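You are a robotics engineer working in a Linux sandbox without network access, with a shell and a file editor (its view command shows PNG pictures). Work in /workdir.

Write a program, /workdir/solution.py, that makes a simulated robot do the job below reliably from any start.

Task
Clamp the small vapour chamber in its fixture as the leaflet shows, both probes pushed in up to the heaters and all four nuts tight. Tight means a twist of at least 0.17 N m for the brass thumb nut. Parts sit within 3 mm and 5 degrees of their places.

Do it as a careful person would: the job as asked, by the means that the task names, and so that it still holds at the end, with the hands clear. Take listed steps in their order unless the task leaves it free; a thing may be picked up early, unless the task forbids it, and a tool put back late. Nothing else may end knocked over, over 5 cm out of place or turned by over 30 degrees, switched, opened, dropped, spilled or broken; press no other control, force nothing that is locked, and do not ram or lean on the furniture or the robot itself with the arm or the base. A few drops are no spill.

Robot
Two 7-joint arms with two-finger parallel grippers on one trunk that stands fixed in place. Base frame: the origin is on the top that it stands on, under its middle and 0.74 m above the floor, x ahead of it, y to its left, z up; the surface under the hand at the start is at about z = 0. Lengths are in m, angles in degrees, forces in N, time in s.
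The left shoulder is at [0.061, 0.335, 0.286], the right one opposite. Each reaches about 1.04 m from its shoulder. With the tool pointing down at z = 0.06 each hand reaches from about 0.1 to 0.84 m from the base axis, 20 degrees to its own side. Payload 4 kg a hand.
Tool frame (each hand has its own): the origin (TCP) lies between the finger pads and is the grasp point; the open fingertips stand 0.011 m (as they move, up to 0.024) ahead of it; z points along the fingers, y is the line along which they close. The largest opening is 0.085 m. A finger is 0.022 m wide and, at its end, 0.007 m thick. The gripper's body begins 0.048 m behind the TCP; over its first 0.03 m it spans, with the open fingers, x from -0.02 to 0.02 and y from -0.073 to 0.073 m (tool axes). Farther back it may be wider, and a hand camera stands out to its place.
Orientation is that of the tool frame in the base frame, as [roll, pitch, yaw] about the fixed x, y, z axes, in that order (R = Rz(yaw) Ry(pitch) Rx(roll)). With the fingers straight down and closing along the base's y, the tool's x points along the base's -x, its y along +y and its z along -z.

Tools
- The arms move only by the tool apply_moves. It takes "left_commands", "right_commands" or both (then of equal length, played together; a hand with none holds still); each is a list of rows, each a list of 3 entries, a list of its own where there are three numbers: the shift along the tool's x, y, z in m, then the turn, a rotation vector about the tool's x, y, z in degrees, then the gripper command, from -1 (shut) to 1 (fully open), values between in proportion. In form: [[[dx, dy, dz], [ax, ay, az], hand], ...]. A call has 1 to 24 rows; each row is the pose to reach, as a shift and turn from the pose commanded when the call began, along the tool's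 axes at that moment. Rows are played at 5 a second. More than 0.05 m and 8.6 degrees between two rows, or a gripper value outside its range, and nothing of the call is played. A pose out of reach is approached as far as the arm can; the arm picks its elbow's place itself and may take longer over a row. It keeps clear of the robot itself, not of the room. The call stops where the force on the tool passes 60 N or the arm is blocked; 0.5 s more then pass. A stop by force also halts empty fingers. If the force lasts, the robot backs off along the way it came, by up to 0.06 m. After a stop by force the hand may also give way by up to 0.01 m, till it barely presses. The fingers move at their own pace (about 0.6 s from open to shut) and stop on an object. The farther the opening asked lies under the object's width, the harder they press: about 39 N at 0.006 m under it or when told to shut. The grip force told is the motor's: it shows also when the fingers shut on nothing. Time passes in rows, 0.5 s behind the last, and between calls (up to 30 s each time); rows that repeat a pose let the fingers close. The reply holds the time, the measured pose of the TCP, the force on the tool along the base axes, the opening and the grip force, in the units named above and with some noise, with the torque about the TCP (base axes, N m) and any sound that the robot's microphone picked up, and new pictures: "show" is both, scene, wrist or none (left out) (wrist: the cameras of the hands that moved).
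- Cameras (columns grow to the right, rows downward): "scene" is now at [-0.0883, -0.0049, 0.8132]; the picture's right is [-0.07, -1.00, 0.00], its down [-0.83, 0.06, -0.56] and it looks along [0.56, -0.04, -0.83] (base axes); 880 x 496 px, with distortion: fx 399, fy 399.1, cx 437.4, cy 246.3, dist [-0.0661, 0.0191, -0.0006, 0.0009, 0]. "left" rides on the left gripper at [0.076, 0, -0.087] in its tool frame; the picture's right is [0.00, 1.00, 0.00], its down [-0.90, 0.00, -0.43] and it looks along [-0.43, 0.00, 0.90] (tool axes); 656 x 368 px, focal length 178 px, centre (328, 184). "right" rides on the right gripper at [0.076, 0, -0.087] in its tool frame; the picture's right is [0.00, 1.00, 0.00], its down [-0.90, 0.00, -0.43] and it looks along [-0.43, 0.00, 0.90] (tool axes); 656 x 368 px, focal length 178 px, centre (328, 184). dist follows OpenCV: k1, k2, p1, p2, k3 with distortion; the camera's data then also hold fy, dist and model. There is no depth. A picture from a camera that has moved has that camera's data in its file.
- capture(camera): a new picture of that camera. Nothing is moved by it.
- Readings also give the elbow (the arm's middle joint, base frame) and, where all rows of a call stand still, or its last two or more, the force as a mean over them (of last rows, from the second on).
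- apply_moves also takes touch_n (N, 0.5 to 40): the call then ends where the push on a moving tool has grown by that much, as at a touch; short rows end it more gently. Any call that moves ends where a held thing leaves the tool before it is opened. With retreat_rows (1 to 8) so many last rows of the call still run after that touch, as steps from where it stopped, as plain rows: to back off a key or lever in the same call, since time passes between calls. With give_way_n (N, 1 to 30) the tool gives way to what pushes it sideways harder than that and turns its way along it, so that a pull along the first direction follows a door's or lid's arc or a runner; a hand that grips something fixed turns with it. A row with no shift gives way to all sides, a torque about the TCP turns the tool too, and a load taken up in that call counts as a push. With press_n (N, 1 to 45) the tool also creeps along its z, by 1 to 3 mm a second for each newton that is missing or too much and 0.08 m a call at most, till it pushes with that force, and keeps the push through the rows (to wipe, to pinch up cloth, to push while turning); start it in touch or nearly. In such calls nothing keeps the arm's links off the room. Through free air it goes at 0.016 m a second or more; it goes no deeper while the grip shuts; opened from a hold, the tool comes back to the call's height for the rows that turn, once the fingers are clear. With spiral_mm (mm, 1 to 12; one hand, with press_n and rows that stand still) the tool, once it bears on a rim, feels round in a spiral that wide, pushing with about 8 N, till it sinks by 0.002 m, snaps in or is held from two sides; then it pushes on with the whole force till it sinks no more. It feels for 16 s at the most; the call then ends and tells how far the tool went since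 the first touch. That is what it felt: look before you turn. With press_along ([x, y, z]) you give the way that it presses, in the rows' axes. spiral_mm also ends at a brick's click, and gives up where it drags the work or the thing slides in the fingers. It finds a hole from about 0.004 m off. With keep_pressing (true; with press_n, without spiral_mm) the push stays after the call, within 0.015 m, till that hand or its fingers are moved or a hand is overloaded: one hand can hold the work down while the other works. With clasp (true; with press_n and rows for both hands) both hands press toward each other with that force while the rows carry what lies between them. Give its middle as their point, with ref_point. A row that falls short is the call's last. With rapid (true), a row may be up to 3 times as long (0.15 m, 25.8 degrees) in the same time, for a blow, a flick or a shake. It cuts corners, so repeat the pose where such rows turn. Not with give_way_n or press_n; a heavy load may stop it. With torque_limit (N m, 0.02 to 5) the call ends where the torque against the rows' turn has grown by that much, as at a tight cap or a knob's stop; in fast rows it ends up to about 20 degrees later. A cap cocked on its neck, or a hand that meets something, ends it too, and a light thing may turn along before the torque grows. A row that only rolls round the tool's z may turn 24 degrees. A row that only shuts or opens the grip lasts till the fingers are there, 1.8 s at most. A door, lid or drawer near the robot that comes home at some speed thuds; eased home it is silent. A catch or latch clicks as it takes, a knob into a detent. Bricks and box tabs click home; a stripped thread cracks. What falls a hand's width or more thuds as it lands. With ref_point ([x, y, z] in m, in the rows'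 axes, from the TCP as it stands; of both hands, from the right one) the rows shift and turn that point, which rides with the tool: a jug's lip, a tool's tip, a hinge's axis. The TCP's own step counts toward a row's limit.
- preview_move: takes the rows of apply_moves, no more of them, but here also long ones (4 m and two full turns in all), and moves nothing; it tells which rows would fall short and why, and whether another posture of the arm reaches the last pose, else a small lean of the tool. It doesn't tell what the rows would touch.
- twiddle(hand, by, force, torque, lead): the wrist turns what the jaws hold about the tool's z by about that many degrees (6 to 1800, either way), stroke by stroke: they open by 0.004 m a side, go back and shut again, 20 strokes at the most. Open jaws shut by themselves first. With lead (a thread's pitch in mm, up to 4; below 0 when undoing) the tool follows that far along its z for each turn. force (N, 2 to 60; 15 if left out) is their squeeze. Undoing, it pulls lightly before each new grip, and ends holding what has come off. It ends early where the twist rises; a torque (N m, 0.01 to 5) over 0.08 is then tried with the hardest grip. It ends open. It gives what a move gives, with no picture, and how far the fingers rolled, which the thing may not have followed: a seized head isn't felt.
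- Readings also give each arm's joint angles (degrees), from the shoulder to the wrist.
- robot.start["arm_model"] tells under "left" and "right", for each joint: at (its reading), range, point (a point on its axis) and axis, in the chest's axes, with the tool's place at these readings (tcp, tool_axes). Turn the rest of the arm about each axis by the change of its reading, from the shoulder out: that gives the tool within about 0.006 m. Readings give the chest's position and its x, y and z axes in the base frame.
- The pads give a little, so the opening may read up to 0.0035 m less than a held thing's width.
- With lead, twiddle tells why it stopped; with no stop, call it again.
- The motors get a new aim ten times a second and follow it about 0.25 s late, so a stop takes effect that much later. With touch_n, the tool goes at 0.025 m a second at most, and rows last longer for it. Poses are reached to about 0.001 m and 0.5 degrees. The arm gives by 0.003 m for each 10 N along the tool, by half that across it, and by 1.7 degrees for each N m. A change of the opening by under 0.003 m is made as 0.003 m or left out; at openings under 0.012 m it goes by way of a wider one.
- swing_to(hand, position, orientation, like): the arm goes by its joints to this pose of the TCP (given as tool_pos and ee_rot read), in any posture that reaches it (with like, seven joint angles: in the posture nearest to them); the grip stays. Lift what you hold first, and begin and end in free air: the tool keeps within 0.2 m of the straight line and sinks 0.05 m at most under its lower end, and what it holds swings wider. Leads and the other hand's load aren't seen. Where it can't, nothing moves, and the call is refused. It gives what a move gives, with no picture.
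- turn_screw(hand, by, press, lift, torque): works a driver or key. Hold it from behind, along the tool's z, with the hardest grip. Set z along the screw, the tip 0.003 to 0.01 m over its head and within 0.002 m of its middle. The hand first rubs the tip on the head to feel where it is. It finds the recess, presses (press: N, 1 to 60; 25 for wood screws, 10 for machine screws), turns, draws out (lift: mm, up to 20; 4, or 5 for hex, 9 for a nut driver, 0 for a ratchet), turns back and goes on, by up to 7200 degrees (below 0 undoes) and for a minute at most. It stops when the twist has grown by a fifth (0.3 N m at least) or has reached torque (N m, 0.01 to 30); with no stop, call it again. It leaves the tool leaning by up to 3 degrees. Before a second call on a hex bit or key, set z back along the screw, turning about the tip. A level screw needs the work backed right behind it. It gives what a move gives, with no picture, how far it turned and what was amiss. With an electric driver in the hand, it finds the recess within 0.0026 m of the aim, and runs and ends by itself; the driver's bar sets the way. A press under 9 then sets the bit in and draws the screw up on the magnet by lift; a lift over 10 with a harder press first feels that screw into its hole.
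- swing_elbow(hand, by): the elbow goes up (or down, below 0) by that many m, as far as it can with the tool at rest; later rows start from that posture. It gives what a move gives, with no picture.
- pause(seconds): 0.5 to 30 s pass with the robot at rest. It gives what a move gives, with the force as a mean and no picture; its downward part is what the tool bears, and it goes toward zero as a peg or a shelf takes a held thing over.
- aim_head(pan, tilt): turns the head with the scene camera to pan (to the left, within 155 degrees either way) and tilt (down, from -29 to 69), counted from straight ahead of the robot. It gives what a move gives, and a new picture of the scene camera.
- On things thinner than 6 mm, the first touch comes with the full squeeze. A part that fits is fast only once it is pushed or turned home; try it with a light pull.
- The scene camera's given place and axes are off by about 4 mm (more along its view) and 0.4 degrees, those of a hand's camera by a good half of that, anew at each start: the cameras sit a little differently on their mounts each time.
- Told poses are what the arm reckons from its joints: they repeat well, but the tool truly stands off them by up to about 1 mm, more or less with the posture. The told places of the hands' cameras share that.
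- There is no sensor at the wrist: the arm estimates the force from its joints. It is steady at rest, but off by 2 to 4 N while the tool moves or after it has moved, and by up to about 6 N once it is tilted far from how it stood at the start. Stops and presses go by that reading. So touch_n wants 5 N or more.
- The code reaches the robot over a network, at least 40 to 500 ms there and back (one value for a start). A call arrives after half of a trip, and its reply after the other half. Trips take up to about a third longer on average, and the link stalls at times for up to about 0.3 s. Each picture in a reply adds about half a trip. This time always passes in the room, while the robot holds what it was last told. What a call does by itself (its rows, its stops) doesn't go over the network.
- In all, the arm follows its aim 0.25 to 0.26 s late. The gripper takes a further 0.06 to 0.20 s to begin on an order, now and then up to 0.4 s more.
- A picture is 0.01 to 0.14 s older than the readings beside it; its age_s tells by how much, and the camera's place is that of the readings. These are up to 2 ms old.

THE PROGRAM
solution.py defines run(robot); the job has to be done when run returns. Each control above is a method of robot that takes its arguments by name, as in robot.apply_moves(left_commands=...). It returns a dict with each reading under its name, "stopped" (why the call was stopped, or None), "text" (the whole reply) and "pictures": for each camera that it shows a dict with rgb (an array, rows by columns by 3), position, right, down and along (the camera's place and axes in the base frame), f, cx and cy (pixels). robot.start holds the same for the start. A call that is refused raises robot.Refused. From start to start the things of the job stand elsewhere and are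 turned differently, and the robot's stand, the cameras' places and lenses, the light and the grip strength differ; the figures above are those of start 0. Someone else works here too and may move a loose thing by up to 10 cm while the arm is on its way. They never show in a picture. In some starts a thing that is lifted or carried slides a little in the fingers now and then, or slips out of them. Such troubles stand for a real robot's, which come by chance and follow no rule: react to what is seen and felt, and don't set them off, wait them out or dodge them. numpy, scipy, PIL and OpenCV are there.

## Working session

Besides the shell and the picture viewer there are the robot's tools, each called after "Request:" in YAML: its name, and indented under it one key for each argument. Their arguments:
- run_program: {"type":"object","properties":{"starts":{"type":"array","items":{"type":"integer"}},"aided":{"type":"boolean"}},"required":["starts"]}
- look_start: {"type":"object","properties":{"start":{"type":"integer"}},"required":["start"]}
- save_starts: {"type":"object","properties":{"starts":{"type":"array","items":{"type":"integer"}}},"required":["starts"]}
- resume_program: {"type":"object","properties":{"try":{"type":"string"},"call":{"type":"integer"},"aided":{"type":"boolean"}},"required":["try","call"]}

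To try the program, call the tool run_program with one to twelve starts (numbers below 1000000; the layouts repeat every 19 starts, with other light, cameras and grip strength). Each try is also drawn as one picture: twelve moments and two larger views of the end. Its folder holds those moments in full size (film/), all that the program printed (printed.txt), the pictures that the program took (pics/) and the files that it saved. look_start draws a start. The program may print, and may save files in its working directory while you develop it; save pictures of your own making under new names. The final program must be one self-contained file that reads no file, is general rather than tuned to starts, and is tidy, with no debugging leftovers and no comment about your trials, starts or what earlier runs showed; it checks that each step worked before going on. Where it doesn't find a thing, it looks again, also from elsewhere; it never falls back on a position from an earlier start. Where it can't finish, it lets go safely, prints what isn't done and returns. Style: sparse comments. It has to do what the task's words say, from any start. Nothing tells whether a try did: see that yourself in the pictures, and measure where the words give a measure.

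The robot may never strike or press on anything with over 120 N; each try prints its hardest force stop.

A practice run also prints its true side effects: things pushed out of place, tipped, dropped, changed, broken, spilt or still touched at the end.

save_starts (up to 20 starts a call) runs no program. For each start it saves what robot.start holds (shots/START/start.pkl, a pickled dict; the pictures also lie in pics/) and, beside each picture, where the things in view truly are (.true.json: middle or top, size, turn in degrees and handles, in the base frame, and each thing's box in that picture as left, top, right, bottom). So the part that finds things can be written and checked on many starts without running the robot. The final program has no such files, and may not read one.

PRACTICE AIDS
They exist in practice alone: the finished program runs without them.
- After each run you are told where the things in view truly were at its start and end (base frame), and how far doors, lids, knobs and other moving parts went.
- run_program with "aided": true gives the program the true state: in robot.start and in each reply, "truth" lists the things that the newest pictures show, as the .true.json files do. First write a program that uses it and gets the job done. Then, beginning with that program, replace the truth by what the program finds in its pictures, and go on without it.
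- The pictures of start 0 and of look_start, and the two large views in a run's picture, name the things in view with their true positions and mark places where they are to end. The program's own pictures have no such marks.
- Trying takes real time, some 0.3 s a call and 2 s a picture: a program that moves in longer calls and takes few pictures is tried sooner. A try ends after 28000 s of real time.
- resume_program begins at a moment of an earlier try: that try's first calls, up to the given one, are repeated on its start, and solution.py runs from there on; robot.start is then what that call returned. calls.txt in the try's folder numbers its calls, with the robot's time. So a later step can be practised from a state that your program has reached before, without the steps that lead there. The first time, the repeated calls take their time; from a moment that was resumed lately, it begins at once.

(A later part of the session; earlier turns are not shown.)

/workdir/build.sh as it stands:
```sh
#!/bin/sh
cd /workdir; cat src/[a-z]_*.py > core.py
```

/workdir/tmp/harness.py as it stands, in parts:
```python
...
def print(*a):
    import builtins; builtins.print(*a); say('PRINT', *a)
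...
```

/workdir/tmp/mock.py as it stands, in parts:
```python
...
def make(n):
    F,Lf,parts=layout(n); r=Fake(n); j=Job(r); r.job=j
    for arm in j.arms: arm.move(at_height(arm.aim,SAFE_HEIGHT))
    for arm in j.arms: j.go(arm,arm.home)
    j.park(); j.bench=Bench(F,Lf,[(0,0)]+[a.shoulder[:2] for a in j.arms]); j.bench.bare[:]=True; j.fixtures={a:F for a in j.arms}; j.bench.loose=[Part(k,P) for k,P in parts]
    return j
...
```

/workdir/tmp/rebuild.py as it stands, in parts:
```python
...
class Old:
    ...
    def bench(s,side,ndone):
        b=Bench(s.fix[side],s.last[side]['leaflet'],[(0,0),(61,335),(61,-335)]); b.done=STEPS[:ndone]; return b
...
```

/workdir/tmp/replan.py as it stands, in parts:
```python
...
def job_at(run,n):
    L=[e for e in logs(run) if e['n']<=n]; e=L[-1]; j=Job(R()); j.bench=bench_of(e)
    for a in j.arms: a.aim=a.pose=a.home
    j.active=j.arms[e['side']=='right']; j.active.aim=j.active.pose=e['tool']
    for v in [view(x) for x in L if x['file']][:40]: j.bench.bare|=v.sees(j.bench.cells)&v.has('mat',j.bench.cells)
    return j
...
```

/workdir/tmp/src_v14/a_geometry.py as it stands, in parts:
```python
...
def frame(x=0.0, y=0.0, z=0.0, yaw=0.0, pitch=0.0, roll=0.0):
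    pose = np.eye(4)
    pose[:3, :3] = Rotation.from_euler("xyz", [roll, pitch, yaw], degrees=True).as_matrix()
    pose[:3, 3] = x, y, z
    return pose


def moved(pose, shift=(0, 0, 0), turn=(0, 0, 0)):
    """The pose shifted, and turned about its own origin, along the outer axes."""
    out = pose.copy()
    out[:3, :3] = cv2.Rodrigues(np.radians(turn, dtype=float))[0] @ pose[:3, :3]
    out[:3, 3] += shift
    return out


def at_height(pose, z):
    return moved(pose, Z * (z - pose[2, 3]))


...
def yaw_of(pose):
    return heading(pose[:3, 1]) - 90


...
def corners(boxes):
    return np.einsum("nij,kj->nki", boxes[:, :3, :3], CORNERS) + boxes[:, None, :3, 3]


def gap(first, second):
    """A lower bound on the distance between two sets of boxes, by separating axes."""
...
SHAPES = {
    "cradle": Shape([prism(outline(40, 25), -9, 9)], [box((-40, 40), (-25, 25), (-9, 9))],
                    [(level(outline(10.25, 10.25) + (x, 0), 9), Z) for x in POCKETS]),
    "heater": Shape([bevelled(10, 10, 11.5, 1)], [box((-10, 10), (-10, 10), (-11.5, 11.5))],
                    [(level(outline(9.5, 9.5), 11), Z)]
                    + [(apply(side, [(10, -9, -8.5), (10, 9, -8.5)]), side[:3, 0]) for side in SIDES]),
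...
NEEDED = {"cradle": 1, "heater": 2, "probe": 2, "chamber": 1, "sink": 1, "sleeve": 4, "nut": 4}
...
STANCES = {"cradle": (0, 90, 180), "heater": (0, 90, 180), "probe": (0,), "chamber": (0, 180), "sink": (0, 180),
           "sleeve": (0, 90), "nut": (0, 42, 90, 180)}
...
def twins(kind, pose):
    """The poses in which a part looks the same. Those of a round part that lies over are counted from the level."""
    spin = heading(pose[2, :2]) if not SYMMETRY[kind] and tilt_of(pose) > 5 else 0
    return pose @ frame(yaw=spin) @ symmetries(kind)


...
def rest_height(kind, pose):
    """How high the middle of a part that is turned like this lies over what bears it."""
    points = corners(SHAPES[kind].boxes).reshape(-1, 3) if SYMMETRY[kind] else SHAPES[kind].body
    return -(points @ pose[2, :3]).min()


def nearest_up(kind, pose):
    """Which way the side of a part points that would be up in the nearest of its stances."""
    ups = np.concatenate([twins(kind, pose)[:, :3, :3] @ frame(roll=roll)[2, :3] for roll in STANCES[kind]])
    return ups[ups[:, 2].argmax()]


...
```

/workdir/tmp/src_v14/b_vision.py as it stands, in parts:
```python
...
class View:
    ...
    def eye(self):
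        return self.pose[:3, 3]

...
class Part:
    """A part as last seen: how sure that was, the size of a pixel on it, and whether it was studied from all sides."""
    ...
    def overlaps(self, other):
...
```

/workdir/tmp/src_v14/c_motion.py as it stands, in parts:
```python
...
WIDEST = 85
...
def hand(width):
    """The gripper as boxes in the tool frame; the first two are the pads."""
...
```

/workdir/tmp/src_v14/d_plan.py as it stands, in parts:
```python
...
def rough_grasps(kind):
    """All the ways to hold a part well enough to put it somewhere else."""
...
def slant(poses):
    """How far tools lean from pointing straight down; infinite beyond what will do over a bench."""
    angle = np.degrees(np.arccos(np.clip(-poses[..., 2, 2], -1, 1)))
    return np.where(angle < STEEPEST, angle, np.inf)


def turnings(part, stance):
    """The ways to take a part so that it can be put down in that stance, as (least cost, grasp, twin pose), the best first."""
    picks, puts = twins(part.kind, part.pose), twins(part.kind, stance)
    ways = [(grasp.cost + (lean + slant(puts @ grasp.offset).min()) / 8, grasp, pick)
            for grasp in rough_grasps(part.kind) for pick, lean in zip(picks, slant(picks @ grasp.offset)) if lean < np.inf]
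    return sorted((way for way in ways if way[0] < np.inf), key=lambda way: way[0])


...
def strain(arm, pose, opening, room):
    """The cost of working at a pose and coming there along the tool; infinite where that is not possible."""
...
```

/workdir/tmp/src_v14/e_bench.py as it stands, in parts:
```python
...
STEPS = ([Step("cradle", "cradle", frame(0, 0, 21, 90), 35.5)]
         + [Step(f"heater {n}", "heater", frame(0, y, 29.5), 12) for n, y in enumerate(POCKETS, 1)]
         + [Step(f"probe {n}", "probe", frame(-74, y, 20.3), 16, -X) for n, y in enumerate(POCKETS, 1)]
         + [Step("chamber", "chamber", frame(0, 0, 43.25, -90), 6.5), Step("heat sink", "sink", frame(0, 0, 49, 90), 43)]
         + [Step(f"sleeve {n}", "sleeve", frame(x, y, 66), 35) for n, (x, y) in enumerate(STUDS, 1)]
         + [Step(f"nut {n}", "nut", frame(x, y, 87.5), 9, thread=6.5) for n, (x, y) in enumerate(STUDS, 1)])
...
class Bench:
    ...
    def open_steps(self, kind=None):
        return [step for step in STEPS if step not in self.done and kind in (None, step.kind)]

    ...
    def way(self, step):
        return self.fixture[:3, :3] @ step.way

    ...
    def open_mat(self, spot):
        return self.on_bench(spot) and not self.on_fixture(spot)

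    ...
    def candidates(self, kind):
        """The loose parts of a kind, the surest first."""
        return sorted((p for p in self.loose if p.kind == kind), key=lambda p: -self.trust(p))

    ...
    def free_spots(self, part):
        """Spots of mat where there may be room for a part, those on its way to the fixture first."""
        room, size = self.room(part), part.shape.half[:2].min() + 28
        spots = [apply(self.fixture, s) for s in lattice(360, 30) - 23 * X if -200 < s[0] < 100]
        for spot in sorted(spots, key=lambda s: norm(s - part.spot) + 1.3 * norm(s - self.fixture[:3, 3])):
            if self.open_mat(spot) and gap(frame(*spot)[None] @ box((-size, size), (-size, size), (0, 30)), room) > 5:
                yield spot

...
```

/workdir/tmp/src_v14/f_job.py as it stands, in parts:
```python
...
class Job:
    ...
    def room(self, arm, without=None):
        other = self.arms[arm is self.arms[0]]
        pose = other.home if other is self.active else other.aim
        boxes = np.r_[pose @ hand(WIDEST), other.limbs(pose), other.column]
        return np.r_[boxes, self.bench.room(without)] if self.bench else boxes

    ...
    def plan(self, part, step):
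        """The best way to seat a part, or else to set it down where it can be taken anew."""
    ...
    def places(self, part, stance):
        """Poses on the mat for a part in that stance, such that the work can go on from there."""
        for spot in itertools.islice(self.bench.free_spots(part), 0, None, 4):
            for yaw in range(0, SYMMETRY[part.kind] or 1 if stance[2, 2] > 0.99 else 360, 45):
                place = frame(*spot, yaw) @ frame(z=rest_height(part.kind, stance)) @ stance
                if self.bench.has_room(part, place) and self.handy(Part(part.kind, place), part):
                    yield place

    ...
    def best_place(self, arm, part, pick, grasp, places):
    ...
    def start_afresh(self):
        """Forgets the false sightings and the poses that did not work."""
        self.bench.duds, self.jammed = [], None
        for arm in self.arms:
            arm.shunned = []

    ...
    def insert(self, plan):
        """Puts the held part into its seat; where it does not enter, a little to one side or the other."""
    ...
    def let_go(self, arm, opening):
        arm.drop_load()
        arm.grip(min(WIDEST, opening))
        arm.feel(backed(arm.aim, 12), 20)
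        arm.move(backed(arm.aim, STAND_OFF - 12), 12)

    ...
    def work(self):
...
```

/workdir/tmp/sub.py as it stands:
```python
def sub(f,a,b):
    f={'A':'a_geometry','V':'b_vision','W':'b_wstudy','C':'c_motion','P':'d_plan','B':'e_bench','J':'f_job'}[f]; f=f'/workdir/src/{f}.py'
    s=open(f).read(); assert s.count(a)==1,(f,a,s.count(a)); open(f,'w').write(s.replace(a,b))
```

```bash
cd /workdir && cat src/d_plan.py
```

```text
# ---------------------------------------------------------------- planning

# How a part is held to be fitted: the hand's yaw on it, where the fingertips go, and the width between them.
GRIPS = {
    "cradle": [(0, (0, 0, -4), 50), (90, (0, 0, -4), 80)],
    "heater": [(0, (x, 0, 4.5), 20) for x in (0, 2.5, -2.5)],
    "probe": [(180, (0, 0, -5), 16), (0, (0, 0, -5), 16)],
    "chamber": [(0, (0, 0, -1.8), 50), (180, (0, 0, -1.8), 50), (90, (0, -5.5, -1.8), 80), (-90, (0, -5.5, -1.8), 80)],
    "sink": [(0, (0, 0, 10), 50), (90, (0, 0, 10), 80)],
    "sleeve": [(0, (0, 0, 0), 16)],
    "nut": [(0, (0, 0, -3), 25)],
}
STAND_OFF = 48
LIFT = 10
STEEPEST = 64


class Grasp:
    """A way to hold a part: offset is the tool's pose in the part's frame."""

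    def __init__(self, kind, yaw, spot, width, pitch=0.0, roll=0.0):
        self.width, self.cost = width, 0.0
        self.opening = min(WIDEST, width + 10)
        self.release = min(WIDEST, width + 5)
        low = spot[2] - 11 * abs(np.sin(np.radians(pitch)))
        bottom = {"chamber": -1.8, "sink": 7}.get(kind, 2 - SHAPES[kind].half[2])
        lift = max(0, bottom - low) * (abs(pitch) < STEEPEST and not roll)
        self.offset = frame(roll=roll) @ backed(tool(*(spot + lift * Z), yaw, pitch), tips(width))


def fine_grasps(kind):
    return [Grasp(kind, *grip, pitch) for pitch in ((0,) if kind == "nut" else (0, 12, -12)) for grip in GRIPS[kind]]


@functools.cache
def rough_grasps(kind):
    """All the ways to hold a part well enough to put it somewhere else."""
    shape, grasps = SHAPES[kind], {}
    sides = {(yaw, spot[1], width, 0) for yaw, spot, width in GRIPS[kind]}
    sides |= {(yaw, 0, 25, 0) for yaw in (20, -20) if kind == "heater"}
    sides |= {(0, 0, 2 * shape.half[2], 90)} if kind in ("heater", "sleeve", "nut") else set()
    for (yaw, y, width, roll), pitch in itertools.product(sorted(sides), [*range(-180, 180, 15), 8, -8]):
        flats = FINS if kind == "sink" else shape.boxes[0]
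        if not SYMMETRY[kind]:
            flats = np.diag([5, 5, shape.half[2], 1]) if roll else flats @ np.diag([0.2, 0.2, 1, 1])
        pad = lattice(1, 0.1, 11 * X, 15 * Z) + (tips(width) - 15) * Z
        axes = tool(0, 0, 0, yaw, pitch)[:3, :3]
        for back, aside in itertools.product((-6, 0, 4, 8, 16, 28), (0, 0.4, -0.4)):
            spot = flats[:3, 3] + y * Y + axes @ (aside * shape.half[:2].min(), 0, -back)
            grasp = Grasp(kind, yaw, spot, width, pitch, roll)
            touch = apply(grasp.offset, pad)
            touch = touch[(np.abs(apply(inv(flats), touch)) < 1).all(1)]
            if len(touch) >= 8 and gap(grasp.offset @ hand(grasp.opening), shape.boxes) > 1:
                grasp.cost = 100 / (len(touch) + 6) + norm(touch.mean(0) - flats[:3, 3]) / 8 + 4 * (yaw % 90 > 0)
                grasps[grasp.offset.round().tobytes()] = grasp
    return list(grasps.values())


def slant(poses):
    """How far tools lean from pointing straight down; infinite beyond what will do over a bench."""
    angle = np.degrees(np.arccos(np.clip(-poses[..., 2, 2], -1, 1)))
    return np.where(angle < STEEPEST, angle, np.inf)


def turnings(part, stance):
    """The ways to take a part so that it can be put down in that stance, as (least cost, grasp, twin pose), the best first."""
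    picks, puts = twins(part.kind, part.pose), twins(part.kind, stance)
    ways = [(grasp.cost + (lean + slant(puts @ grasp.offset).min()) / 8, grasp, pick)
            for grasp in rough_grasps(part.kind) for pick, lean in zip(picks, slant(picks @ grasp.offset)) if lean < np.inf]
    return sorted((way for way in ways if way[0] < np.inf), key=lambda way: way[0])


def clearance(arm, pose, opening, room, load=NO_BOXES):
    """The room left around the hand and its load; none if the arm's links come near anything."""
    boxes = pose @ hand(opening)
    heights = corners(boxes)[..., 2]
    if heights.min() < -0.8 or gap(arm.limbs(pose), room) < 8:
        return -1.0
    return min(gap(np.r_[boxes, pose @ load], np.r_[room, TRUNK, arm.column]), heights[4:].min())


def strain(arm, pose, opening, room):
    """The cost of working at a pose and coming there along the tool; infinite where that is not possible."""
    if slant(pose) == np.inf or arm.slack(pose) < 0:
        return np.inf
    slack, free = min(arm.slack(pose), arm.slack(backed(pose, STAND_OFF))), np.inf
    for by, up in ((0, 0), (0.5, 0), (1, 0), (1, 120)):
        free = min(free, clearance(arm, moved(backed(pose, by * STAND_OFF), up * Z), opening, room))
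        if slack < 0 or free < 0.3:
            return np.inf
    setbacks = sum(2 + 6 * (norm(turn_between(pose, p)) < 25) for p in arm.shunned if distance(pose, p) < 60)
    return (slant(pose) / 8 + 12 / (free + 1) + 60 / (slack + 10) + max(0.0, abs(arm.roll(pose) - 180) - 130) / 20
            + max(0.0, -arm.sign * pose[1, 3] / 100) + (30 - gap(arm.limbs(pose), room)) / 5 + setbacks)


def options(arm, kind, pose, grasp, opening, room):
    """The feasible ways to have a part at that pose in that grasp, as (cost, twin pose)."""
    costs = [(strain(arm, twin @ grasp.offset, opening, room), twin) for twin in twins(kind, pose)]
    return [c for c in costs if c[0] < np.inf]


def strokes(arm, part, room, gain):
    """Ways to draw a part along with the shut fingertips on top of it, as (cost less the gain, start, end)."""
    body = part.boxes[:1]
    top = body[0, :3, 3] + Z / np.abs(inv(body[0])[:3, 2]).max()
    walls = np.r_[room[corners(room)[..., 2].max(1) > part.spot[2]], TRUNK, arm.column]
    for pitch, yaw in itertools.product((0, 20, -20, 38, -38), range(0, 360, 30)):
        start = tool(*top, yaw, pitch) @ frame(-10 * np.sign(pitch), 0, -tips(0))
        cost = strain(arm, start, 0, room)
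        for way in level(circle(1, 12), 0) if cost < np.inf else ():
            for far in range(6, 56, 6):
                end, free = moved(start, far * way), gap(frame(*far * way) @ body, walls)
                if free < min(0, gap(body, walls)) - 1.5 or min(clearance(arm, end, 0, room), arm.slack(end) + 10) < 0.3:
                    break
                yield cost / 3 - gain(part, far * way, free) + 8 * sum(distance(end, p) < 20 for p in arm.shunned), start, end


def vantages(arm, spot, height, sight, room):
    """Tool poses from which the hand's camera has a spot in that line of sight, the easiest first."""
    poses = []
    for pitch, yaw in itertools.product((0, 20, -20, 40), range(0, 360, 20)):
        pose = tool(0, 0, 0, yaw, pitch)
        line = pose[:3, :3] @ (*sight, 1)
        pose[:3, 3] = spot + line * height / line[2] - pose[:3, :3] @ CAMERA[:3, 3]
        if arm.slack(pose) > 0 and clearance(arm, pose, WIDEST, room) > 18:
            cost = abs(pitch) / 5 + 60 / (arm.slack(pose) + 10) + abs(arm.roll(pose) - 180) / 100
            poses.append((cost + abs(wrap(yaw - yaw_of(arm.aim))) / 80, pose))
    return [pose for _, pose in sorted(poses, key=lambda p: p[0])]


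def track(arm, start, stops, goal, step):
    """Poses from start to goal by way of the stops; the tool has done its turning before the last stretch."""
    points = np.array([start[:2, 3], *stops, goal[:2, 3]])
    marks = np.r_[0, np.cumsum(norm(np.diff(points, axis=0), axis=1) + 0.01)]
    turned, spin = max(marks[-1] - 110, 0.3 * marks[-1]), arm.spin(start, goal)
    poses, share = [start], 0.0
    for mark in np.union1d(marks[1:], turned):
        before, share = share, min(1.0, mark / turned)
        pose = blend(start, goal, share, spin)
        pose[:2, 3] = [np.interp(mark, marks, p) for p in points.T]
        pose[2, 3] = np.interp(mark, marks[[0, -1]], (start[2, 3], goal[2, 3]))
        poses += between(poses[-1], pose, step, (share - before) * spin)
    return poses


def flight(arm, start, stops, goal, opening, load, room):
    """A track raised just enough to clear everything, and its cost.

    A load is kept low and over bare mat, where a fall does least harm.
    """
    step, margin, floor = (22, 10, LIFT) if len(load) else (40, 18, 45)
    poses = track(arm, start, stops, goal, step)
    least = min(0, arm.slack(start), arm.slack(goal)) - 5
    ends = [(max(clearance(arm, moved(end, up * Z), opening, room, load) for up in (0, 20, 40)), end) for end in (start, goal)]
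    body = np.r_[hand(opening), load]
    heights, lowest = [], []
    for pose in poses:
        lowest.append(pose[2, 3] + floor - corners(pose @ body)[..., 2].min())
        z = lowest[-1] if len(load) else max(lowest[-1], pose[2, 3])
        while z > lowest[-1] + 25 and arm.slack(at_height(pose, z + 25)) < least:
            z -= 25
        needed = min([margin] + [free - 1 + 0.1 * distance(pose, end) for free, end in ends])
        while (free := clearance(arm, at_height(pose, z), opening, room, load)) < needed:
            z += max(3, needed - free, (z - lowest[-1]) / 8)
            if z > SAFE_HEIGHT + 60:
                return np.inf, None
        if arm.slack(at_height(pose, z)) < least:
            return np.inf, None
        heights.append(z)
    count = np.arange(len(poses))
    heights = (heights - step * np.maximum(0, np.abs(count - count[:, None]) - 1) * 1.5).max(1)
    poses = [start] + [at_height(p, z) for p, z in zip(poses, heights)] + [goal]
    if min(arm.slack(p) for p in poses) < least:
        return np.inf, None
    over = [len(load) and gap(moved(p, (low - z - floor + 2) * Z) @ load, room) < 8 for p, z, low in zip(poses[1:], heights, lowest)]
    lengths = norm(np.diff([p[:3, 3] for p in poses], axis=0), axis=1)
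    risks = 1 + (heights - lowest) / 20 + 4 * np.array(over)
    rows = [p for a, b in zip(poses, poses[1:]) if not np.allclose(a, b, atol=0.01) for p in between(a, b, step + 8)]
    return lengths @ np.r_[risks, risks[-1]], rows + [goal]


def routes(arm, start, goal, opening, load, room):
    """Ways through free air from start to goal, the best first."""
    a, b = start[:2, 3], goal[:2, 3]
    gates = list(b + circle(150, 8))
    vias = list((a + b) / 2 + circle(60 + 0.25 * norm(b - a), 8))
    vias += [p for p in arm.shoulder[:2] + circle(430, 12) if p[0] > arm.shoulder[0] + 100]
    choices = [(p,) for p in gates + vias] + list(itertools.product(vias, gates))
    choices = [()] + sorted(choices, key=lambda stops: norm(np.diff([a, *stops, b], axis=0), axis=1).sum() + 60 * len(stops))
    batch = 24 if len(load) else 1
    for first in range(0, 72, batch):
        found = [flight(arm, start, stops, goal, opening, load, room) for stops in choices[first:first + batch]]
        yield from (rows for cost, rows in sorted(found, key=lambda f: f[0]) if rows)
```

```bash
cd /workdir && cat tmp/replan.py; cat tmp/strays.py | head -70
```

```text
"""rebuild the job at a logged call: replan.job_at(RUN, n)"""
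import sys; sys.path.insert(0,"/workdir"); sys.path.insert(0,"/workdir/tmp")
from dv import *
from st import bench_of
import time
class R:
    class Refused(Exception): pass
    def __init__(s): s.start=pickle.load(open('/workdir/shots/0/start.pkl','rb'))
    def preview_move(s,**k): return {}
def job_at(run,n):
    L=[e for e in logs(run) if e['n']<=n]; e=L[-1]; j=Job(R()); j.bench=bench_of(e)
    for a in j.arms: a.aim=a.pose=a.home
    j.active=j.arms[e['side']=='right']; j.active.aim=j.active.pose=e['tool']
    for v in [view(x) for x in L if x['file']][:40]: j.bench.bare|=v.sees(j.bench.cells)&v.has('mat',j.bench.cells)
    return j
if __name__=='__main__':
    j=job_at(sys.argv[1],int(sys.argv[2])); b=j.bench; kind=sys.argv[3]
    0 and print([(p.kind,p.spot.round().tolist(),round(p.score,2)) for p in b.loose if p.score>.25])
    p=b.candidates(kind)[0]; print('free',[s.round().tolist() for s in b.free_spots(p)][:20])
    print('places',len(list(itertools.islice(j.places(p,np.eye(4)),16)))); t=time.time(); q=j.plan(p,b.open_steps(kind)[0]); print(q and (q.cost,q.place[:3,3]),time.time()-t)
"""planner on synthetic stray poses: strays.py LAYOUT N kind.."""
import sys; sys.path.insert(0,'/workdir'); sys.path.insert(0,'/workdir/tmp')
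from mock import *
rng=np.random.default_rng(int(sys.argv[1]))
def drop(kind,R,xy,things):
    P=moved(R,(*xy,130)); B=SHAPES[kind].boxes
    while P[2,3]-rest_height(kind,P)>0.3 and (g:=gap(P@B,things))>0.2: P=moved(P,-min(max(g,.3),P[2,3]-rest_height(kind,P))*Z)
    return P
def stable(kind,P,things):
    low=P[2,3]-rest_height(kind,P); pts=P[:3,3]+level(circle(3,6),0); pts[:,2]=low-1.2
    return low<.5 or all((np.abs(inv(things)@np.r_[p,1])[:,:3]<1).all(1).any() for p in pts)
def sample(kind,b,things):
    while 1:
        R=frame(yaw=rng.uniform(0,360),roll=rng.choice(STANCES[kind]))
        if kind in('sleeve','nut','heater','probe'):
            xy=rng.uniform((-110,-105),(65,105)); h=rng.choice([12,12,30,53,77,0]); P=moved(R,(*xy,h+rest_height(kind,R)+.3))
            if gap(P@SHAPES[kind].boxes,things)>-1 and stable(kind,P,things): return P
        else:
            R=frame(yaw=90+rng.normal(0,25))@frame(roll=rng.normal(0,14),pitch=rng.normal(0,14)); P=drop(kind,R,rng.normal((-10,0),25),things)
            return P
for kind in sys.argv[3:]:
    j=make(int(sys.argv[1])); b=j.bench; first=b.open_steps(kind)[0]; b.done=STEPS[:STEPS.index(first)+(NEEDED[kind]>1)]
    for s in b.done: b.loose.remove(b.candidates(s.kind)[0])
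    b.loose.remove(b.candidates(kind)[0]); things=inv(b.fixture)@np.r_[b.fixture@PLATE.boxes,b.fitted(b.done)]; res=[]; t=time.process_time()
    for n in range(int(sys.argv[2])):
        P=sample(kind,b,things); p=Part(kind,b.fixture@P,.7,studied=True); b.loose.append(p); q=j.plan(p,b.open_steps(kind)[0]); why='NONE'
        if q:
            why=''
            if not q.entered:
                goal=q.pick@q.grasp.offset
                if j.route(q.arm,moved(goal,LIFT*Z),j.hover(q),q.grasp.width,q.held@p.shape.boxes,p) is None: why='NOROUTE'
        if why: res.append(f'{why}{P[:3,3].round().astype(int).tolist()}y{yaw_of(P):.0f}t{np.degrees(np.arccos(P[2,2].clip(-1,1))):.0f}'.replace(' ',''))
        b.loose.remove(p)
    print(kind,len(res),'of',sys.argv[2],'cpu',round(time.process_time()-t),' '.join(res),flush=True)
```

```bash
cd /workdir && cat > tmp/q707.py <<'EOF'
import sys; sys.path.insert(0,"/workdir"); sys.path.insert(0,"/workdir/tmp")
from replan import *
j=job_at('059_start707',181); b=j.bench
p=Part('heater',moved(frame(466.5,39.2,10.5,-225)@frame(roll=90)),.8,studied=True)
b.loose=[q for q in b.loose if not q.overlaps(p)]+[p]
t=time.time(); pl=list(itertools.islice(j.places(p,np.eye(4)),16)); print([(x[:2,3].round().tolist(),round(yaw_of(x))) for x in pl],time.time()-t)
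rooms={a:j.room(a,p) for a in j.arms}
for n,(least,g,pick) in enumerate(turnings(p,np.eye(4))[:200]):
    for a in j.arms:
        s=strain(a,pick@g.offset,g.opening,rooms[a])
        if s<np.inf and n<60: print(n,a.side,round(least,1),round(s,1),round(float(slant(pick@g.offset))),g.width,round(j.best_place(a,p,pick,g,pl)[0],1))
EOF
OMP_NUM_THREADS=1 python tmp/q707.py 2>&1 | head -40
```

```text
[([466.0, 39.0], 0), ([466.0, 39.0], 45), ([467.0, 129.0], 0), ([467.0, 129.0], 45), ([226.0, 41.0], 0), ([226.0, 41.0], 45), ([468.0, 219.0], 0), ([468.0, 219.0], 45), ([227.0, 131.0], 0), ([227.0, 131.0], 45), ([258.0, 191.0], 0), ([258.0, 191.0], 45), ([228.0, 191.0], 0), ([228.0, 191.0], 45), ([228.0, 221.0], 0), ([228.0, 221.0], 45)] 1.160602331161499
9 left 12.1 7.1 30 20 inf
14 left 12.2 6.5 30 20 inf
18 left 12.5 6.0 30 20 inf
28 left 12.7 7.1 30 20 inf
34 left 12.8 5.8 30 20 inf
39 left 13.2 5.9 30 20 inf
45 left 13.4 6.7 30 20 inf
51 left 13.5 5.6 30 20 inf
```

```bash
cd /workdir && sed -n 1,30p tmp/mock.py | cut -c1-200; cat > tmp/chain.py <<'EOF'
"""relay chains from fallen poses on the mat: chain.py LAYOUT N kind.."""
import sys; sys.path.insert(0,'/workdir'); sys.path.insert(0,'/workdir/tmp')
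from mock import *
for kind in sys.argv[3:]:
    rng=np.random.default_rng(int(sys.argv[1]))
    j=make(int(sys.argv[1])); b=j.bench; first=b.open_steps(kind)[0]; b.done=STEPS[:STEPS.index(first)+(NEEDED[kind]>1)]
    for s in b.done: b.loose.remove(b.candidates(s.kind)[0])
    b.loose.remove(b.candidates(kind)[0]); res=[]; t=time.process_time(); step=b.open_steps(kind)[0]
    for n in range(int(sys.argv[2])):
        while 1:
            R=frame(yaw=rng.uniform(0,360))@frame(roll=rng.choice([r for r in STANCES[kind] if r] or [0]))
            xy=rng.uniform((-220,-260),(130,260)); P=b.fixture@moved(R,(*xy,rest_height(kind,R)))
            if b.open_mat(P[:3,3]) and gap(P@SHAPES[kind].boxes,b.room())>3: break
        j.start_afresh(); why='LOOP'; P0=P
        for k in range(6):
            p=Part(kind,P,.7,studied=True); b.loose.append(p); q=j.plan(p,step); b.loose.remove(p)
            if q is None: why=f'NONE{k}'; break
            if q.step: why=str(k); break
            P=q.place
            if hasattr(j,'resorts'): j.resorts.append(P[:3,3])
            if not Part(kind,P).on_mat:
                P=moved(P,turn=np.degrees(np.cross(nearest_up(kind,P),Z))*1.047); P=at_height(P,rest_height(kind,P))
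        res.append(why if why.isdigit() else f'{why}{(inv(b.fixture)@P0)[:2,3].round().astype(int).tolist()}t{np.degrees(np.arccos(P0[2,2].clip(-1,1))):.0f}'.replace(' ',''))
    print(sys.argv[1],kind,'cpu',round(time.process_time()-t),' '.join(res),flush=True)
EOF
sh build.sh; export OMP_NUM_THREADS=1; (timeout 550 python tmp/chain.py 4 10 heater sleeve nut > tmp/c1.txt 2>&1 &) ; timeout 550 python tmp/chain.py 9 10 heater sleeve nut; sleep 5; cat tmp/c1.txt
```

```text
import sys; sys.path.insert(0,'/workdir')
from dv import *
import core, time
def layout(n):
    f=f'/workdir/tmp/lay{n}.pkl'
    if os.path.exists(f): return pickle.load(open(f,'rb'))
    best=None; parts={}
    for k in (n,n+19,n+38):
        s=pickle.load(open(f'/workdir/shots/{k}/start.pkl','rb')); v=View(s['pictures']['scene'])
        poses,sure=find_fixture(v); L=[find_leaflet(v,p) for p in poses]; i=int(L[1][1]>L[0][1])
        if best is None or sure>best[0]: best=(sure,poses[i],L[i][0])
        for g in glob.glob(f'/workdir/shots/{k}/pics/*.true.json'):
            t=json.load(open(g)); t=t if isinstance(t,list) else t.get('things',t)
            for kind,P,_ in truths(dict(truth=t)):
                if kind in NEEDED: parts[(kind,tuple(np.round(P[:2,3]/25)))]=(kind,P)
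    out=[]
    for kind,P in parts.values():
        if all(distance(P,Q)>15 for _,Q in out): out.append((kind,at_height(P,SHAPES[kind].half[2]) if kind!='chamber' else P))
    r=(best[1],best[2],out); pickle.dump(r,open(f,'wb')); return r
class Fake:
    class Refused(Exception): pass
    def __init__(s,n):
        s.start=pickle.load(open(f'/workdir/shots/{n}/start.pkl','rb')); s.state=dict(s.start); s.t=0; s.n=n; s.job=None; s.path=[]
        s.P={d:Arm(s,d).pose for d in ('left','right')}
    def reply(s,d):
        P=s.P[d]; arm=s.job.arms[d=='right']
        s.state.update({d+'_tool_pos':P[:3,3]/1e3,d+'_ee_rot':Rotation.from_matrix(P[:3,:3]).as_euler('xyz',degrees=True),'stopped':None,'text':'rose to the torque',
          d+'_elbow':arm.links(P)[0]/1e3,d+'_joint angles':[0,20,0,90,0,60,arm.sign*(180-arm.roll(P))]}); return dict(s.state)
    def apply_moves(s,**k):
        d='left' if 'left_commands' in k else 'right'; P0=s.P[d]; last=P0
9 heater cpu 35 1 1 1 2 2 1 2 2 1 2
9 sleeve cpu 101 1 1 1 1 1 1 1 2 1 1
9 nut cpu 100 1 1 1 2 1 LOOP[117,-191]t90 1 1 2 1
4 heater cpu 46 2 2 2 2 2 2 2 2 2 2
4 sleeve cpu 94 1 1 1 1 1 1 1 1 1 1
4 nut cpu 95 2 1 2 2 2 1 1 1 LOOP[117,200]t90 1
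```

```bash
cd /workdir && python - <<'EOF'
import sys; sys.path.insert(0,'/workdir/tmp')
from sub import sub
sub('P','''def turnings(part, stance):
    """The ways to take a part so that it can be put down in that stance, as (least cost, grasp, twin pose), the best first."""
    picks, puts = twins(part.kind, part.pose), twins(part.kind, stance)
    ways = [(grasp.cost + (lean + slant(puts @ grasp.offset).min()) / 8, grasp, pick)
            for grasp in rough_grasps(part.kind) for pick, lean in zip(picks, slant(picks @ grasp.offset)) if lean < np.inf]
    return sorted((way for way in ways if way[0] < np.inf), key=lambda way: way[0])
''','''def leans(poses, grasp):
    """The slants of a grasp on a part in these poses; infinite where the hand would reach below the mat."""
    tools = poses @ grasp.offset
    lowest = (tools[:, 2, :3] @ grasp.corners.T).min(1) + tools[:, 2, 3]
    return np.where(lowest > -0.8, slant(tools), np.inf)


def turnings(part, stance):
    """The ways to take a part so that it can be put down in that stance, as (least cost, grasp, twin pose), the best first."""
    picks, puts = twins(part.kind, part.pose), twins(part.kind, at_height(stance, rest_height(part.kind, stance)))
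    ways = [(grasp.cost + (lean + put) / 8, grasp, pick)
            for grasp in rough_grasps(part.kind) if (put := leans(puts, grasp).min()) < np.inf
            for pick, lean in zip(picks, leans(picks, grasp)) if lean < np.inf]
    return sorted(ways, key=lambda way: way[0])
''')
sub('P','''        self.release = min(WIDEST, width + 5)
''','''        self.release = min(WIDEST, width + 5)
        self.corners = corners(hand(self.opening)).reshape(-1, 3)
''')
sub('J','''        self.disturbed, self.jammed = False, None

    # ---''','''        self.disturbed, self.jammed, self.resorts = False, None, []

    # ---''')
sub('J','''        """Poses on the mat for a part in that stance, such that the work can go on from there."""
        for spot in itertools.islice(self.bench.free_spots(part), 0, None, 4):
''','''        """Poses on the mat for a part in that stance, such that the work can go on from there. No spot is tried twice running."""
        spots = (spot for spot in self.bench.free_spots(part) if all(norm((spot - other)[:2]) > 70 for other in self.resorts[-4:]))
        for spot in itertools.islice(spots, 0, None, 4):
''')
sub('J','''        """Forgets the false sightings and the poses that did not work."""
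        self.bench.duds, self.jammed = [], None
''','''        """Forgets the false sightings and the poses and spots that did not work."""
        self.bench.duds, self.jammed, self.resorts = [], None, []
''')
sub('J','''        self.let_go(arm, max(plan.grasp.opening, arm.width + 10))
''','''        self.let_go(arm, max(plan.grasp.opening, arm.width + 10))
        self.resorts.append(plan.place[:3, 3])
''')
EOF
grep -n "fixture\[2, 3\]" src/*.py | head; sh build.sh; export OMP_NUM_THREADS=1; python tmp/q707.py | tail -n +2 | head -5; (timeout 550 python tmp/chain.py 4 10 heater sleeve nut > tmp/c1.txt 2>&1 &) ; timeout 550 python tmp/chain.py 9 10 heater sleeve nut; sleep 15; cat tmp/c1.txt
```

```text
src/f_job.py:372:            pose = at_height(pose, self.bench.fixture[2, 3] + rest_height(kind, pose))
9 heater cpu 32 1 1 1 2 2 1 2 2 1 2
9 sleeve cpu 86 1 1 1 1 1 1 1 2 1 1
9 nut cpu 68 1 1 1 2 1 2 1 1 2 1
4 heater cpu 43 2 2 2 2 2 2 2 2 2 2
4 sleeve cpu 81 1 1 1 1 1 1 1 1 1 1
4 nut cpu 63 2 1 2 2 2 1 1 1 2 1
```

```bash
cd /workdir; export OMP_NUM_THREADS=1; (for l in 4 12 16; do python tmp/chain.py $l 8 cradle chamber sink probe; done > tmp/c1.txt 2>&1 &); (for l in 12 16 0; do python tmp/chain.py $l 8 heater nut; done > tmp/c2.txt 2>&1 &) ; sleep 420; cat tmp/c1.txt tmp/c2.txt
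```

```text
4 cradle cpu 8 2 NONE0[-69,150]t180 NONE0[-93,-171]t180 2 1 2 NONE0[-181,87]t180 NONE0[-50,-201]t180
4 chamber cpu 6 NONE0[-159,193]t180 NONE0[-98,-144]t180 2 NONE0[-143,241]t180 NONE0[-112,160]t180 2 2 NONE0[-195,104]t180
4 sink cpu 5 NONE0[-159,193]t180 NONE0[-98,-144]t180 NONE0[-126,223]t180 NONE0[-143,241]t180 NONE0[-112,160]t180 NONE0[-83,196]t180 NONE0[-138,-219]t180 NONE0[-195,104]t180
4 probe cpu 1 0 0 0 0 0 1 0 0
12 cradle cpu 5 1 NONE0[88,240]t90 NONE0[92,101]t180 1 1 1 2 NONE0[-200,-255]t90
12 chamber cpu 8 NONE0[111,-162]t180 NONE0[-98,-140]t180 2 2 NONE0[-154,89]t180 2 NONE0[111,-190]t180 2
12 sink cpu 7 NONE0[111,-162]t180 NONE0[-180,206]t180 NONE0[-56,222]t180 NONE0[-154,89]t180 NONE0[-173,137]t180 NONE0[-142,232]t180 NONE0[102,166]t180 NONE0[43,-160]t180
12 probe cpu 1 0 0 0 0 0 0 0 0
16 cradle cpu 8 NONE0[-187,-79]t180 NONE0[-212,195]t90 NONE0[-166,100]t90 NONE0[-123,237]t180 2 2 1 NONE0[-90,-230]t180
16 chamber cpu 7 NONE0[-69,-211]t180 2 NONE0[-155,102]t180 NONE0[-123,237]t180 NONE0[-85,140]t180 2 2 NONE0[-90,-230]t180
16 sink cpu 5 NONE0[-69,-211]t180 NONE0[-155,102]t180 NONE0[-123,237]t180 NONE0[-85,140]t180 NONE0[-168,247]t180 NONE0[-90,-230]t180 NONE0[-170,-155]t180 NONE0[-164,133]t180
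16 probe cpu 2 0 0 0 0 1 0 0 0
12 heater cpu 39 2 1 2 2 2 2 2 2
12 nut cpu 72 2 2 2 1 1 1 2 2
16 heater cpu 34 2 2 2 2 1 2 2 2
16 nut cpu 79 2 2 2 1 1 2 2 2
0 heater cpu 20 2 2 2 NONE0[82,22]t180 1 1 2 1
0 nut cpu 63 1 1 2 NONE0[82,22]t180 1 2 1 2
```

```bash
cd /workdir && export OMP_NUM_THREADS=1; cat tmp/src_v14/[a-z]_*.py > core.py; python tmp/chain.py 4 8 cradle chamber sink | sed 's/\[[^]]*\]//g'; python tmp/chain.py 16 8 cradle chamber | sed 's/\[[^]]*\]//g';  python tmp/chain.py 0 8 heater | sed 's/\[[^]]*\]//g'; sh build.sh; (timeout 450 python tmp/mock.py 0 1 2 3 4 5 6 7 8 9 > tmp/c1.txt 2>&1 &); timeout 450 python tmp/mock.py 10 11 12 13 14 15 16 17 18 > tmp/c2.txt 2>&1; sleep 20; cut -c1-140 tmp/c1.txt tmp/c2.txt | tail -45
```

```text
4 cradle cpu 10 2 NONE0t180 NONE0t180 2 1 2 NONE0t180 NONE0t180
4 chamber cpu 7 NONE0t180 NONE0t180 2 NONE0t180 NONE0t180 2 2 NONE0t180
4 sink cpu 6 NONE0t180 NONE0t180 NONE0t180 NONE0t180 NONE0t180 NONE0t180 NONE0t180 NONE0t180
16 cradle cpu 9 NONE0t180 NONE0t90 NONE0t90 NONE0t180 2 2 1 NONE0t180
16 chamber cpu 8 NONE0t180 2 NONE0t180 NONE0t180 NONE0t180 2 2 NONE0t180
0 heater cpu 55 2 2 LOOPt180 2 1 1 LOOPt90 1
LOCATE chamber [288. 130.   2.]
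   audit views 3
   robot 520 cpu 32
layout 11 15
LOCATE chamber [359. 225.  12.]
   chamber [359. 225.] left cost 10.3 tilt 0.0 0.0 w 80 to [288. 190.   2.] rows 18
LOCATE chamber [288. 190.   2.]
   audit views 3
   robot 525 cpu 34
layout 12 15
   audit views 3
   robot 561 cpu 29
layout 13 15
LOCATE chamber [258.  49.  10.]
   chamber [258.  49.] right cost 5.9 tilt 0.0 0.0 w 80 to [314. -12.   2.] rows 11
LOCATE chamber [314. -12.   2.]
   nut [799.   3.] left cost 12.6 tilt 15.0 15.0 w 25 to [673.  30.   8.] rows 8
   nut [822. 286.] left cost 13.6 tilt 8.0 8.0 w 25 to [608. 178.   8.] rows 13
   nut [ 857. -125.] right cost 16.2 tilt 30.0 30.0 w 25 to [644.  -1.   8.] rows 14
   audit views 3
   robot 680 cpu 51
layout 14 15
   audit views 3
   robot 492 cpu 29
layout 15 15
   cradle [ 55. 181.] right cost 11.0 tilt 15.0 15.0 w 50 to [202. -16.   9.] rows 17
LOCATE chamber [407. 194.  10.]
   chamber [407. 194.] left cost 10.0 tilt 0.0 0.0 w 50 to [292. 194.   2.] rows 18
LOCATE chamber [292. 194.   2.]
   nut [ 115. -150.] left cost 11.8 tilt 8.0 8.0 w 25 to [202. -76.   8.] rows 7
   audit views 3
   robot 569 cpu 43
layout 16 15
   audit views 3
   robot 523 cpu 32
layout 17 15
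   audit views 3
   robot 504 cpu 28
layout 18 15
LOCATE chamber [396. 147.  15.]
   chamber [396. 147.] left cost 9.7 tilt 0.0 0.0 w 50 to [288.  94.   2.] rows 10
LOCATE chamber [288.  94.   2.]
   nut [ 171. -398.] left cost 16.6 tilt 15.0 15.0 w 25 to [ 288. -236.    8.] rows 11
   audit views 3
   robot 558 cpu 39
```

```bash
cd /workdir && grep -h "^layout" tmp/c1.txt | tr '\n' ';'; cp -r src tmp/src_v15; cat tmp/inject.py
```

```text
layout 0 15;layout 1 15;layout 2 15;layout 3 15;layout 4 15;layout 5 15;layout 6 15;layout 7 15;layout 8 15;layout 9 15;
CHANCE, PHASES = 0.5, ('route', 'end', 'end', 'hover', 'hover', 'push')
def inject(robot, name, k):
    drop = STATE.get('drop')
    if name != 'apply_moves' or not drop: return None
    arm, key = drop['arm'], drop['arm'].side + '_commands'
    if not arm.holding: STATE['drop'] = None; return None
    if key not in k: return None
    names, fr = [], sys._getframe()
    while fr: names.append(fr.f_code.co_name); fr = fr.f_back
    rows, rng, phase = k[key], STATE['rng'], drop['phase']
    if phase in ('route', 'end') and 'go' in names and 'settle' not in names:
        if drop['row'] >= len(rows): drop['row'] -= len(rows); return None
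        at = drop['row']
    elif phase == 'hover' and 'settle' in names and 'insert' in names: at = 0
    elif phase == 'push' and 'push' in names: at = int(rng.integers(0, max(1, len(rows) // 2)))
    else: return None
    STATE['drop'] = None
    grip = float(min(1, 2 * (arm.holding + 8) / 85 - 1))
    rows = [[a, b, grip if n >= max(0, at - 1) else g] for n, (a, b, g) in enumerate(rows[:at + 2])]
    robot.apply_moves(**{**k, key: rows + rows[-1:] * (len(rows) < 2)})
    r = dict(robot.apply_moves(**{key: [[[0, 0, 0], [0, 0, 0], -1]] * 2}))
    r['stopped'] = f'INJECTED {phase}: left the tool'
    return r
plain_carry = Job.carry
def carry(self, plan):
    rng = STATE.setdefault('rng', np.random.default_rng(int(abs(self.bench.fixture[0, 3]) * 1e4) % 100000))
    key = plan.step.name if plan.step else None
    count = STATE.setdefault('drops', collections.Counter())
    if plan.step and count[key] < 2 and rng.random() < CHANCE:
        count[key] += 1
        phase, n = PHASES[rng.integers(len(PHASES))], len(plan.route)
        STATE['drop'] = dict(arm=plan.arm, phase=phase, row=int(rng.integers(0, n) if phase == 'route' else rng.integers(max(0, n - 5), n)))
    plain_carry(self, plan)
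Job.carry = carry
STATE['inject'] = inject
```

```bash
cd /workdir; ls; cat tmp/inject.py; wc -l core.py solution.py; diff <(cat src/[a-z]_*.py) core.py | head
```

```text
build.sh
core.py
dv.py
ex1.py
ex2.py
ex3.py
lib0.py
mk.sh
pics
runs
shots
solution.py
src
start0
tmp
tr.sh
vw.py

CHANCE, PHASES = 0.5, ('route', 'end', 'end', 'hover', 'hover', 'push')
def inject(robot, name, k):
    drop = STATE.get('drop')
    if name != 'apply_moves' or not drop: return None
    arm, key = drop['arm'], drop['arm'].side + '_commands'
    if not arm.holding: STATE['drop'] = None; return None
    if key not in k: return None
    names, fr = [], sys._getframe()
    while fr: names.append(fr.f_code.co_name); fr = fr.f_back
    rows, rng, phase = k[key], STATE['rng'], drop['phase']
    if phase in ('route', 'end') and 'go' in names and 'settle' not in names:
        if drop['row'] >= len(rows): drop['row'] -= len(rows); return None
        at = drop['row']
    elif phase == 'hover' and 'settle' in names and 'insert' in names: at = 0
    elif phase == 'push' and 'push' in names: at = int(rng.integers(0, max(1, len(rows) // 2)))
    else: return None
    STATE['drop'] = None
    grip = float(min(1, 2 * (arm.holding + 8) / 85 - 1))
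    rows = [[a, b, grip if n >= max(0, at - 1) else g] for n, (a, b, g) in enumerate(rows[:at + 2])]
    robot.apply_moves(**{**k, key: rows + rows[-1:] * (len(rows) < 2)})
    r = dict(robot.apply_moves(**{key: [[[0, 0, 0], [0, 0, 0], -1]] * 2}))
    r['stopped'] = f'INJECTED {phase}: left the tool'
    return r
plain_carry = Job.carry
def carry(self, plan):
    rng = STATE.setdefault('rng', np.random.default_rng(int(abs(self.bench.fixture[0, 3]) * 1e4) % 100000))
    key = plan.step.name if plan.step else None
    count = STATE.setdefault('drops', collections.Counter())
    if plan.step and count[key] < 2 and rng.random() < CHANCE:
        count[key] += 1
        phase, n = PHASES[rng.integers(len(PHASES))], len(plan.route)
        STATE['drop'] = dict(arm=plan.arm, phase=phase, row=int(rng.integers(0, n) if phase == 'route' else rng.integers(max(0, n - 5), n)))
    plain_carry(self, plan)
Job.carry = carry
STATE['inject'] = inject
  2185 core.py
  2317 solution.py
  4502 total
```

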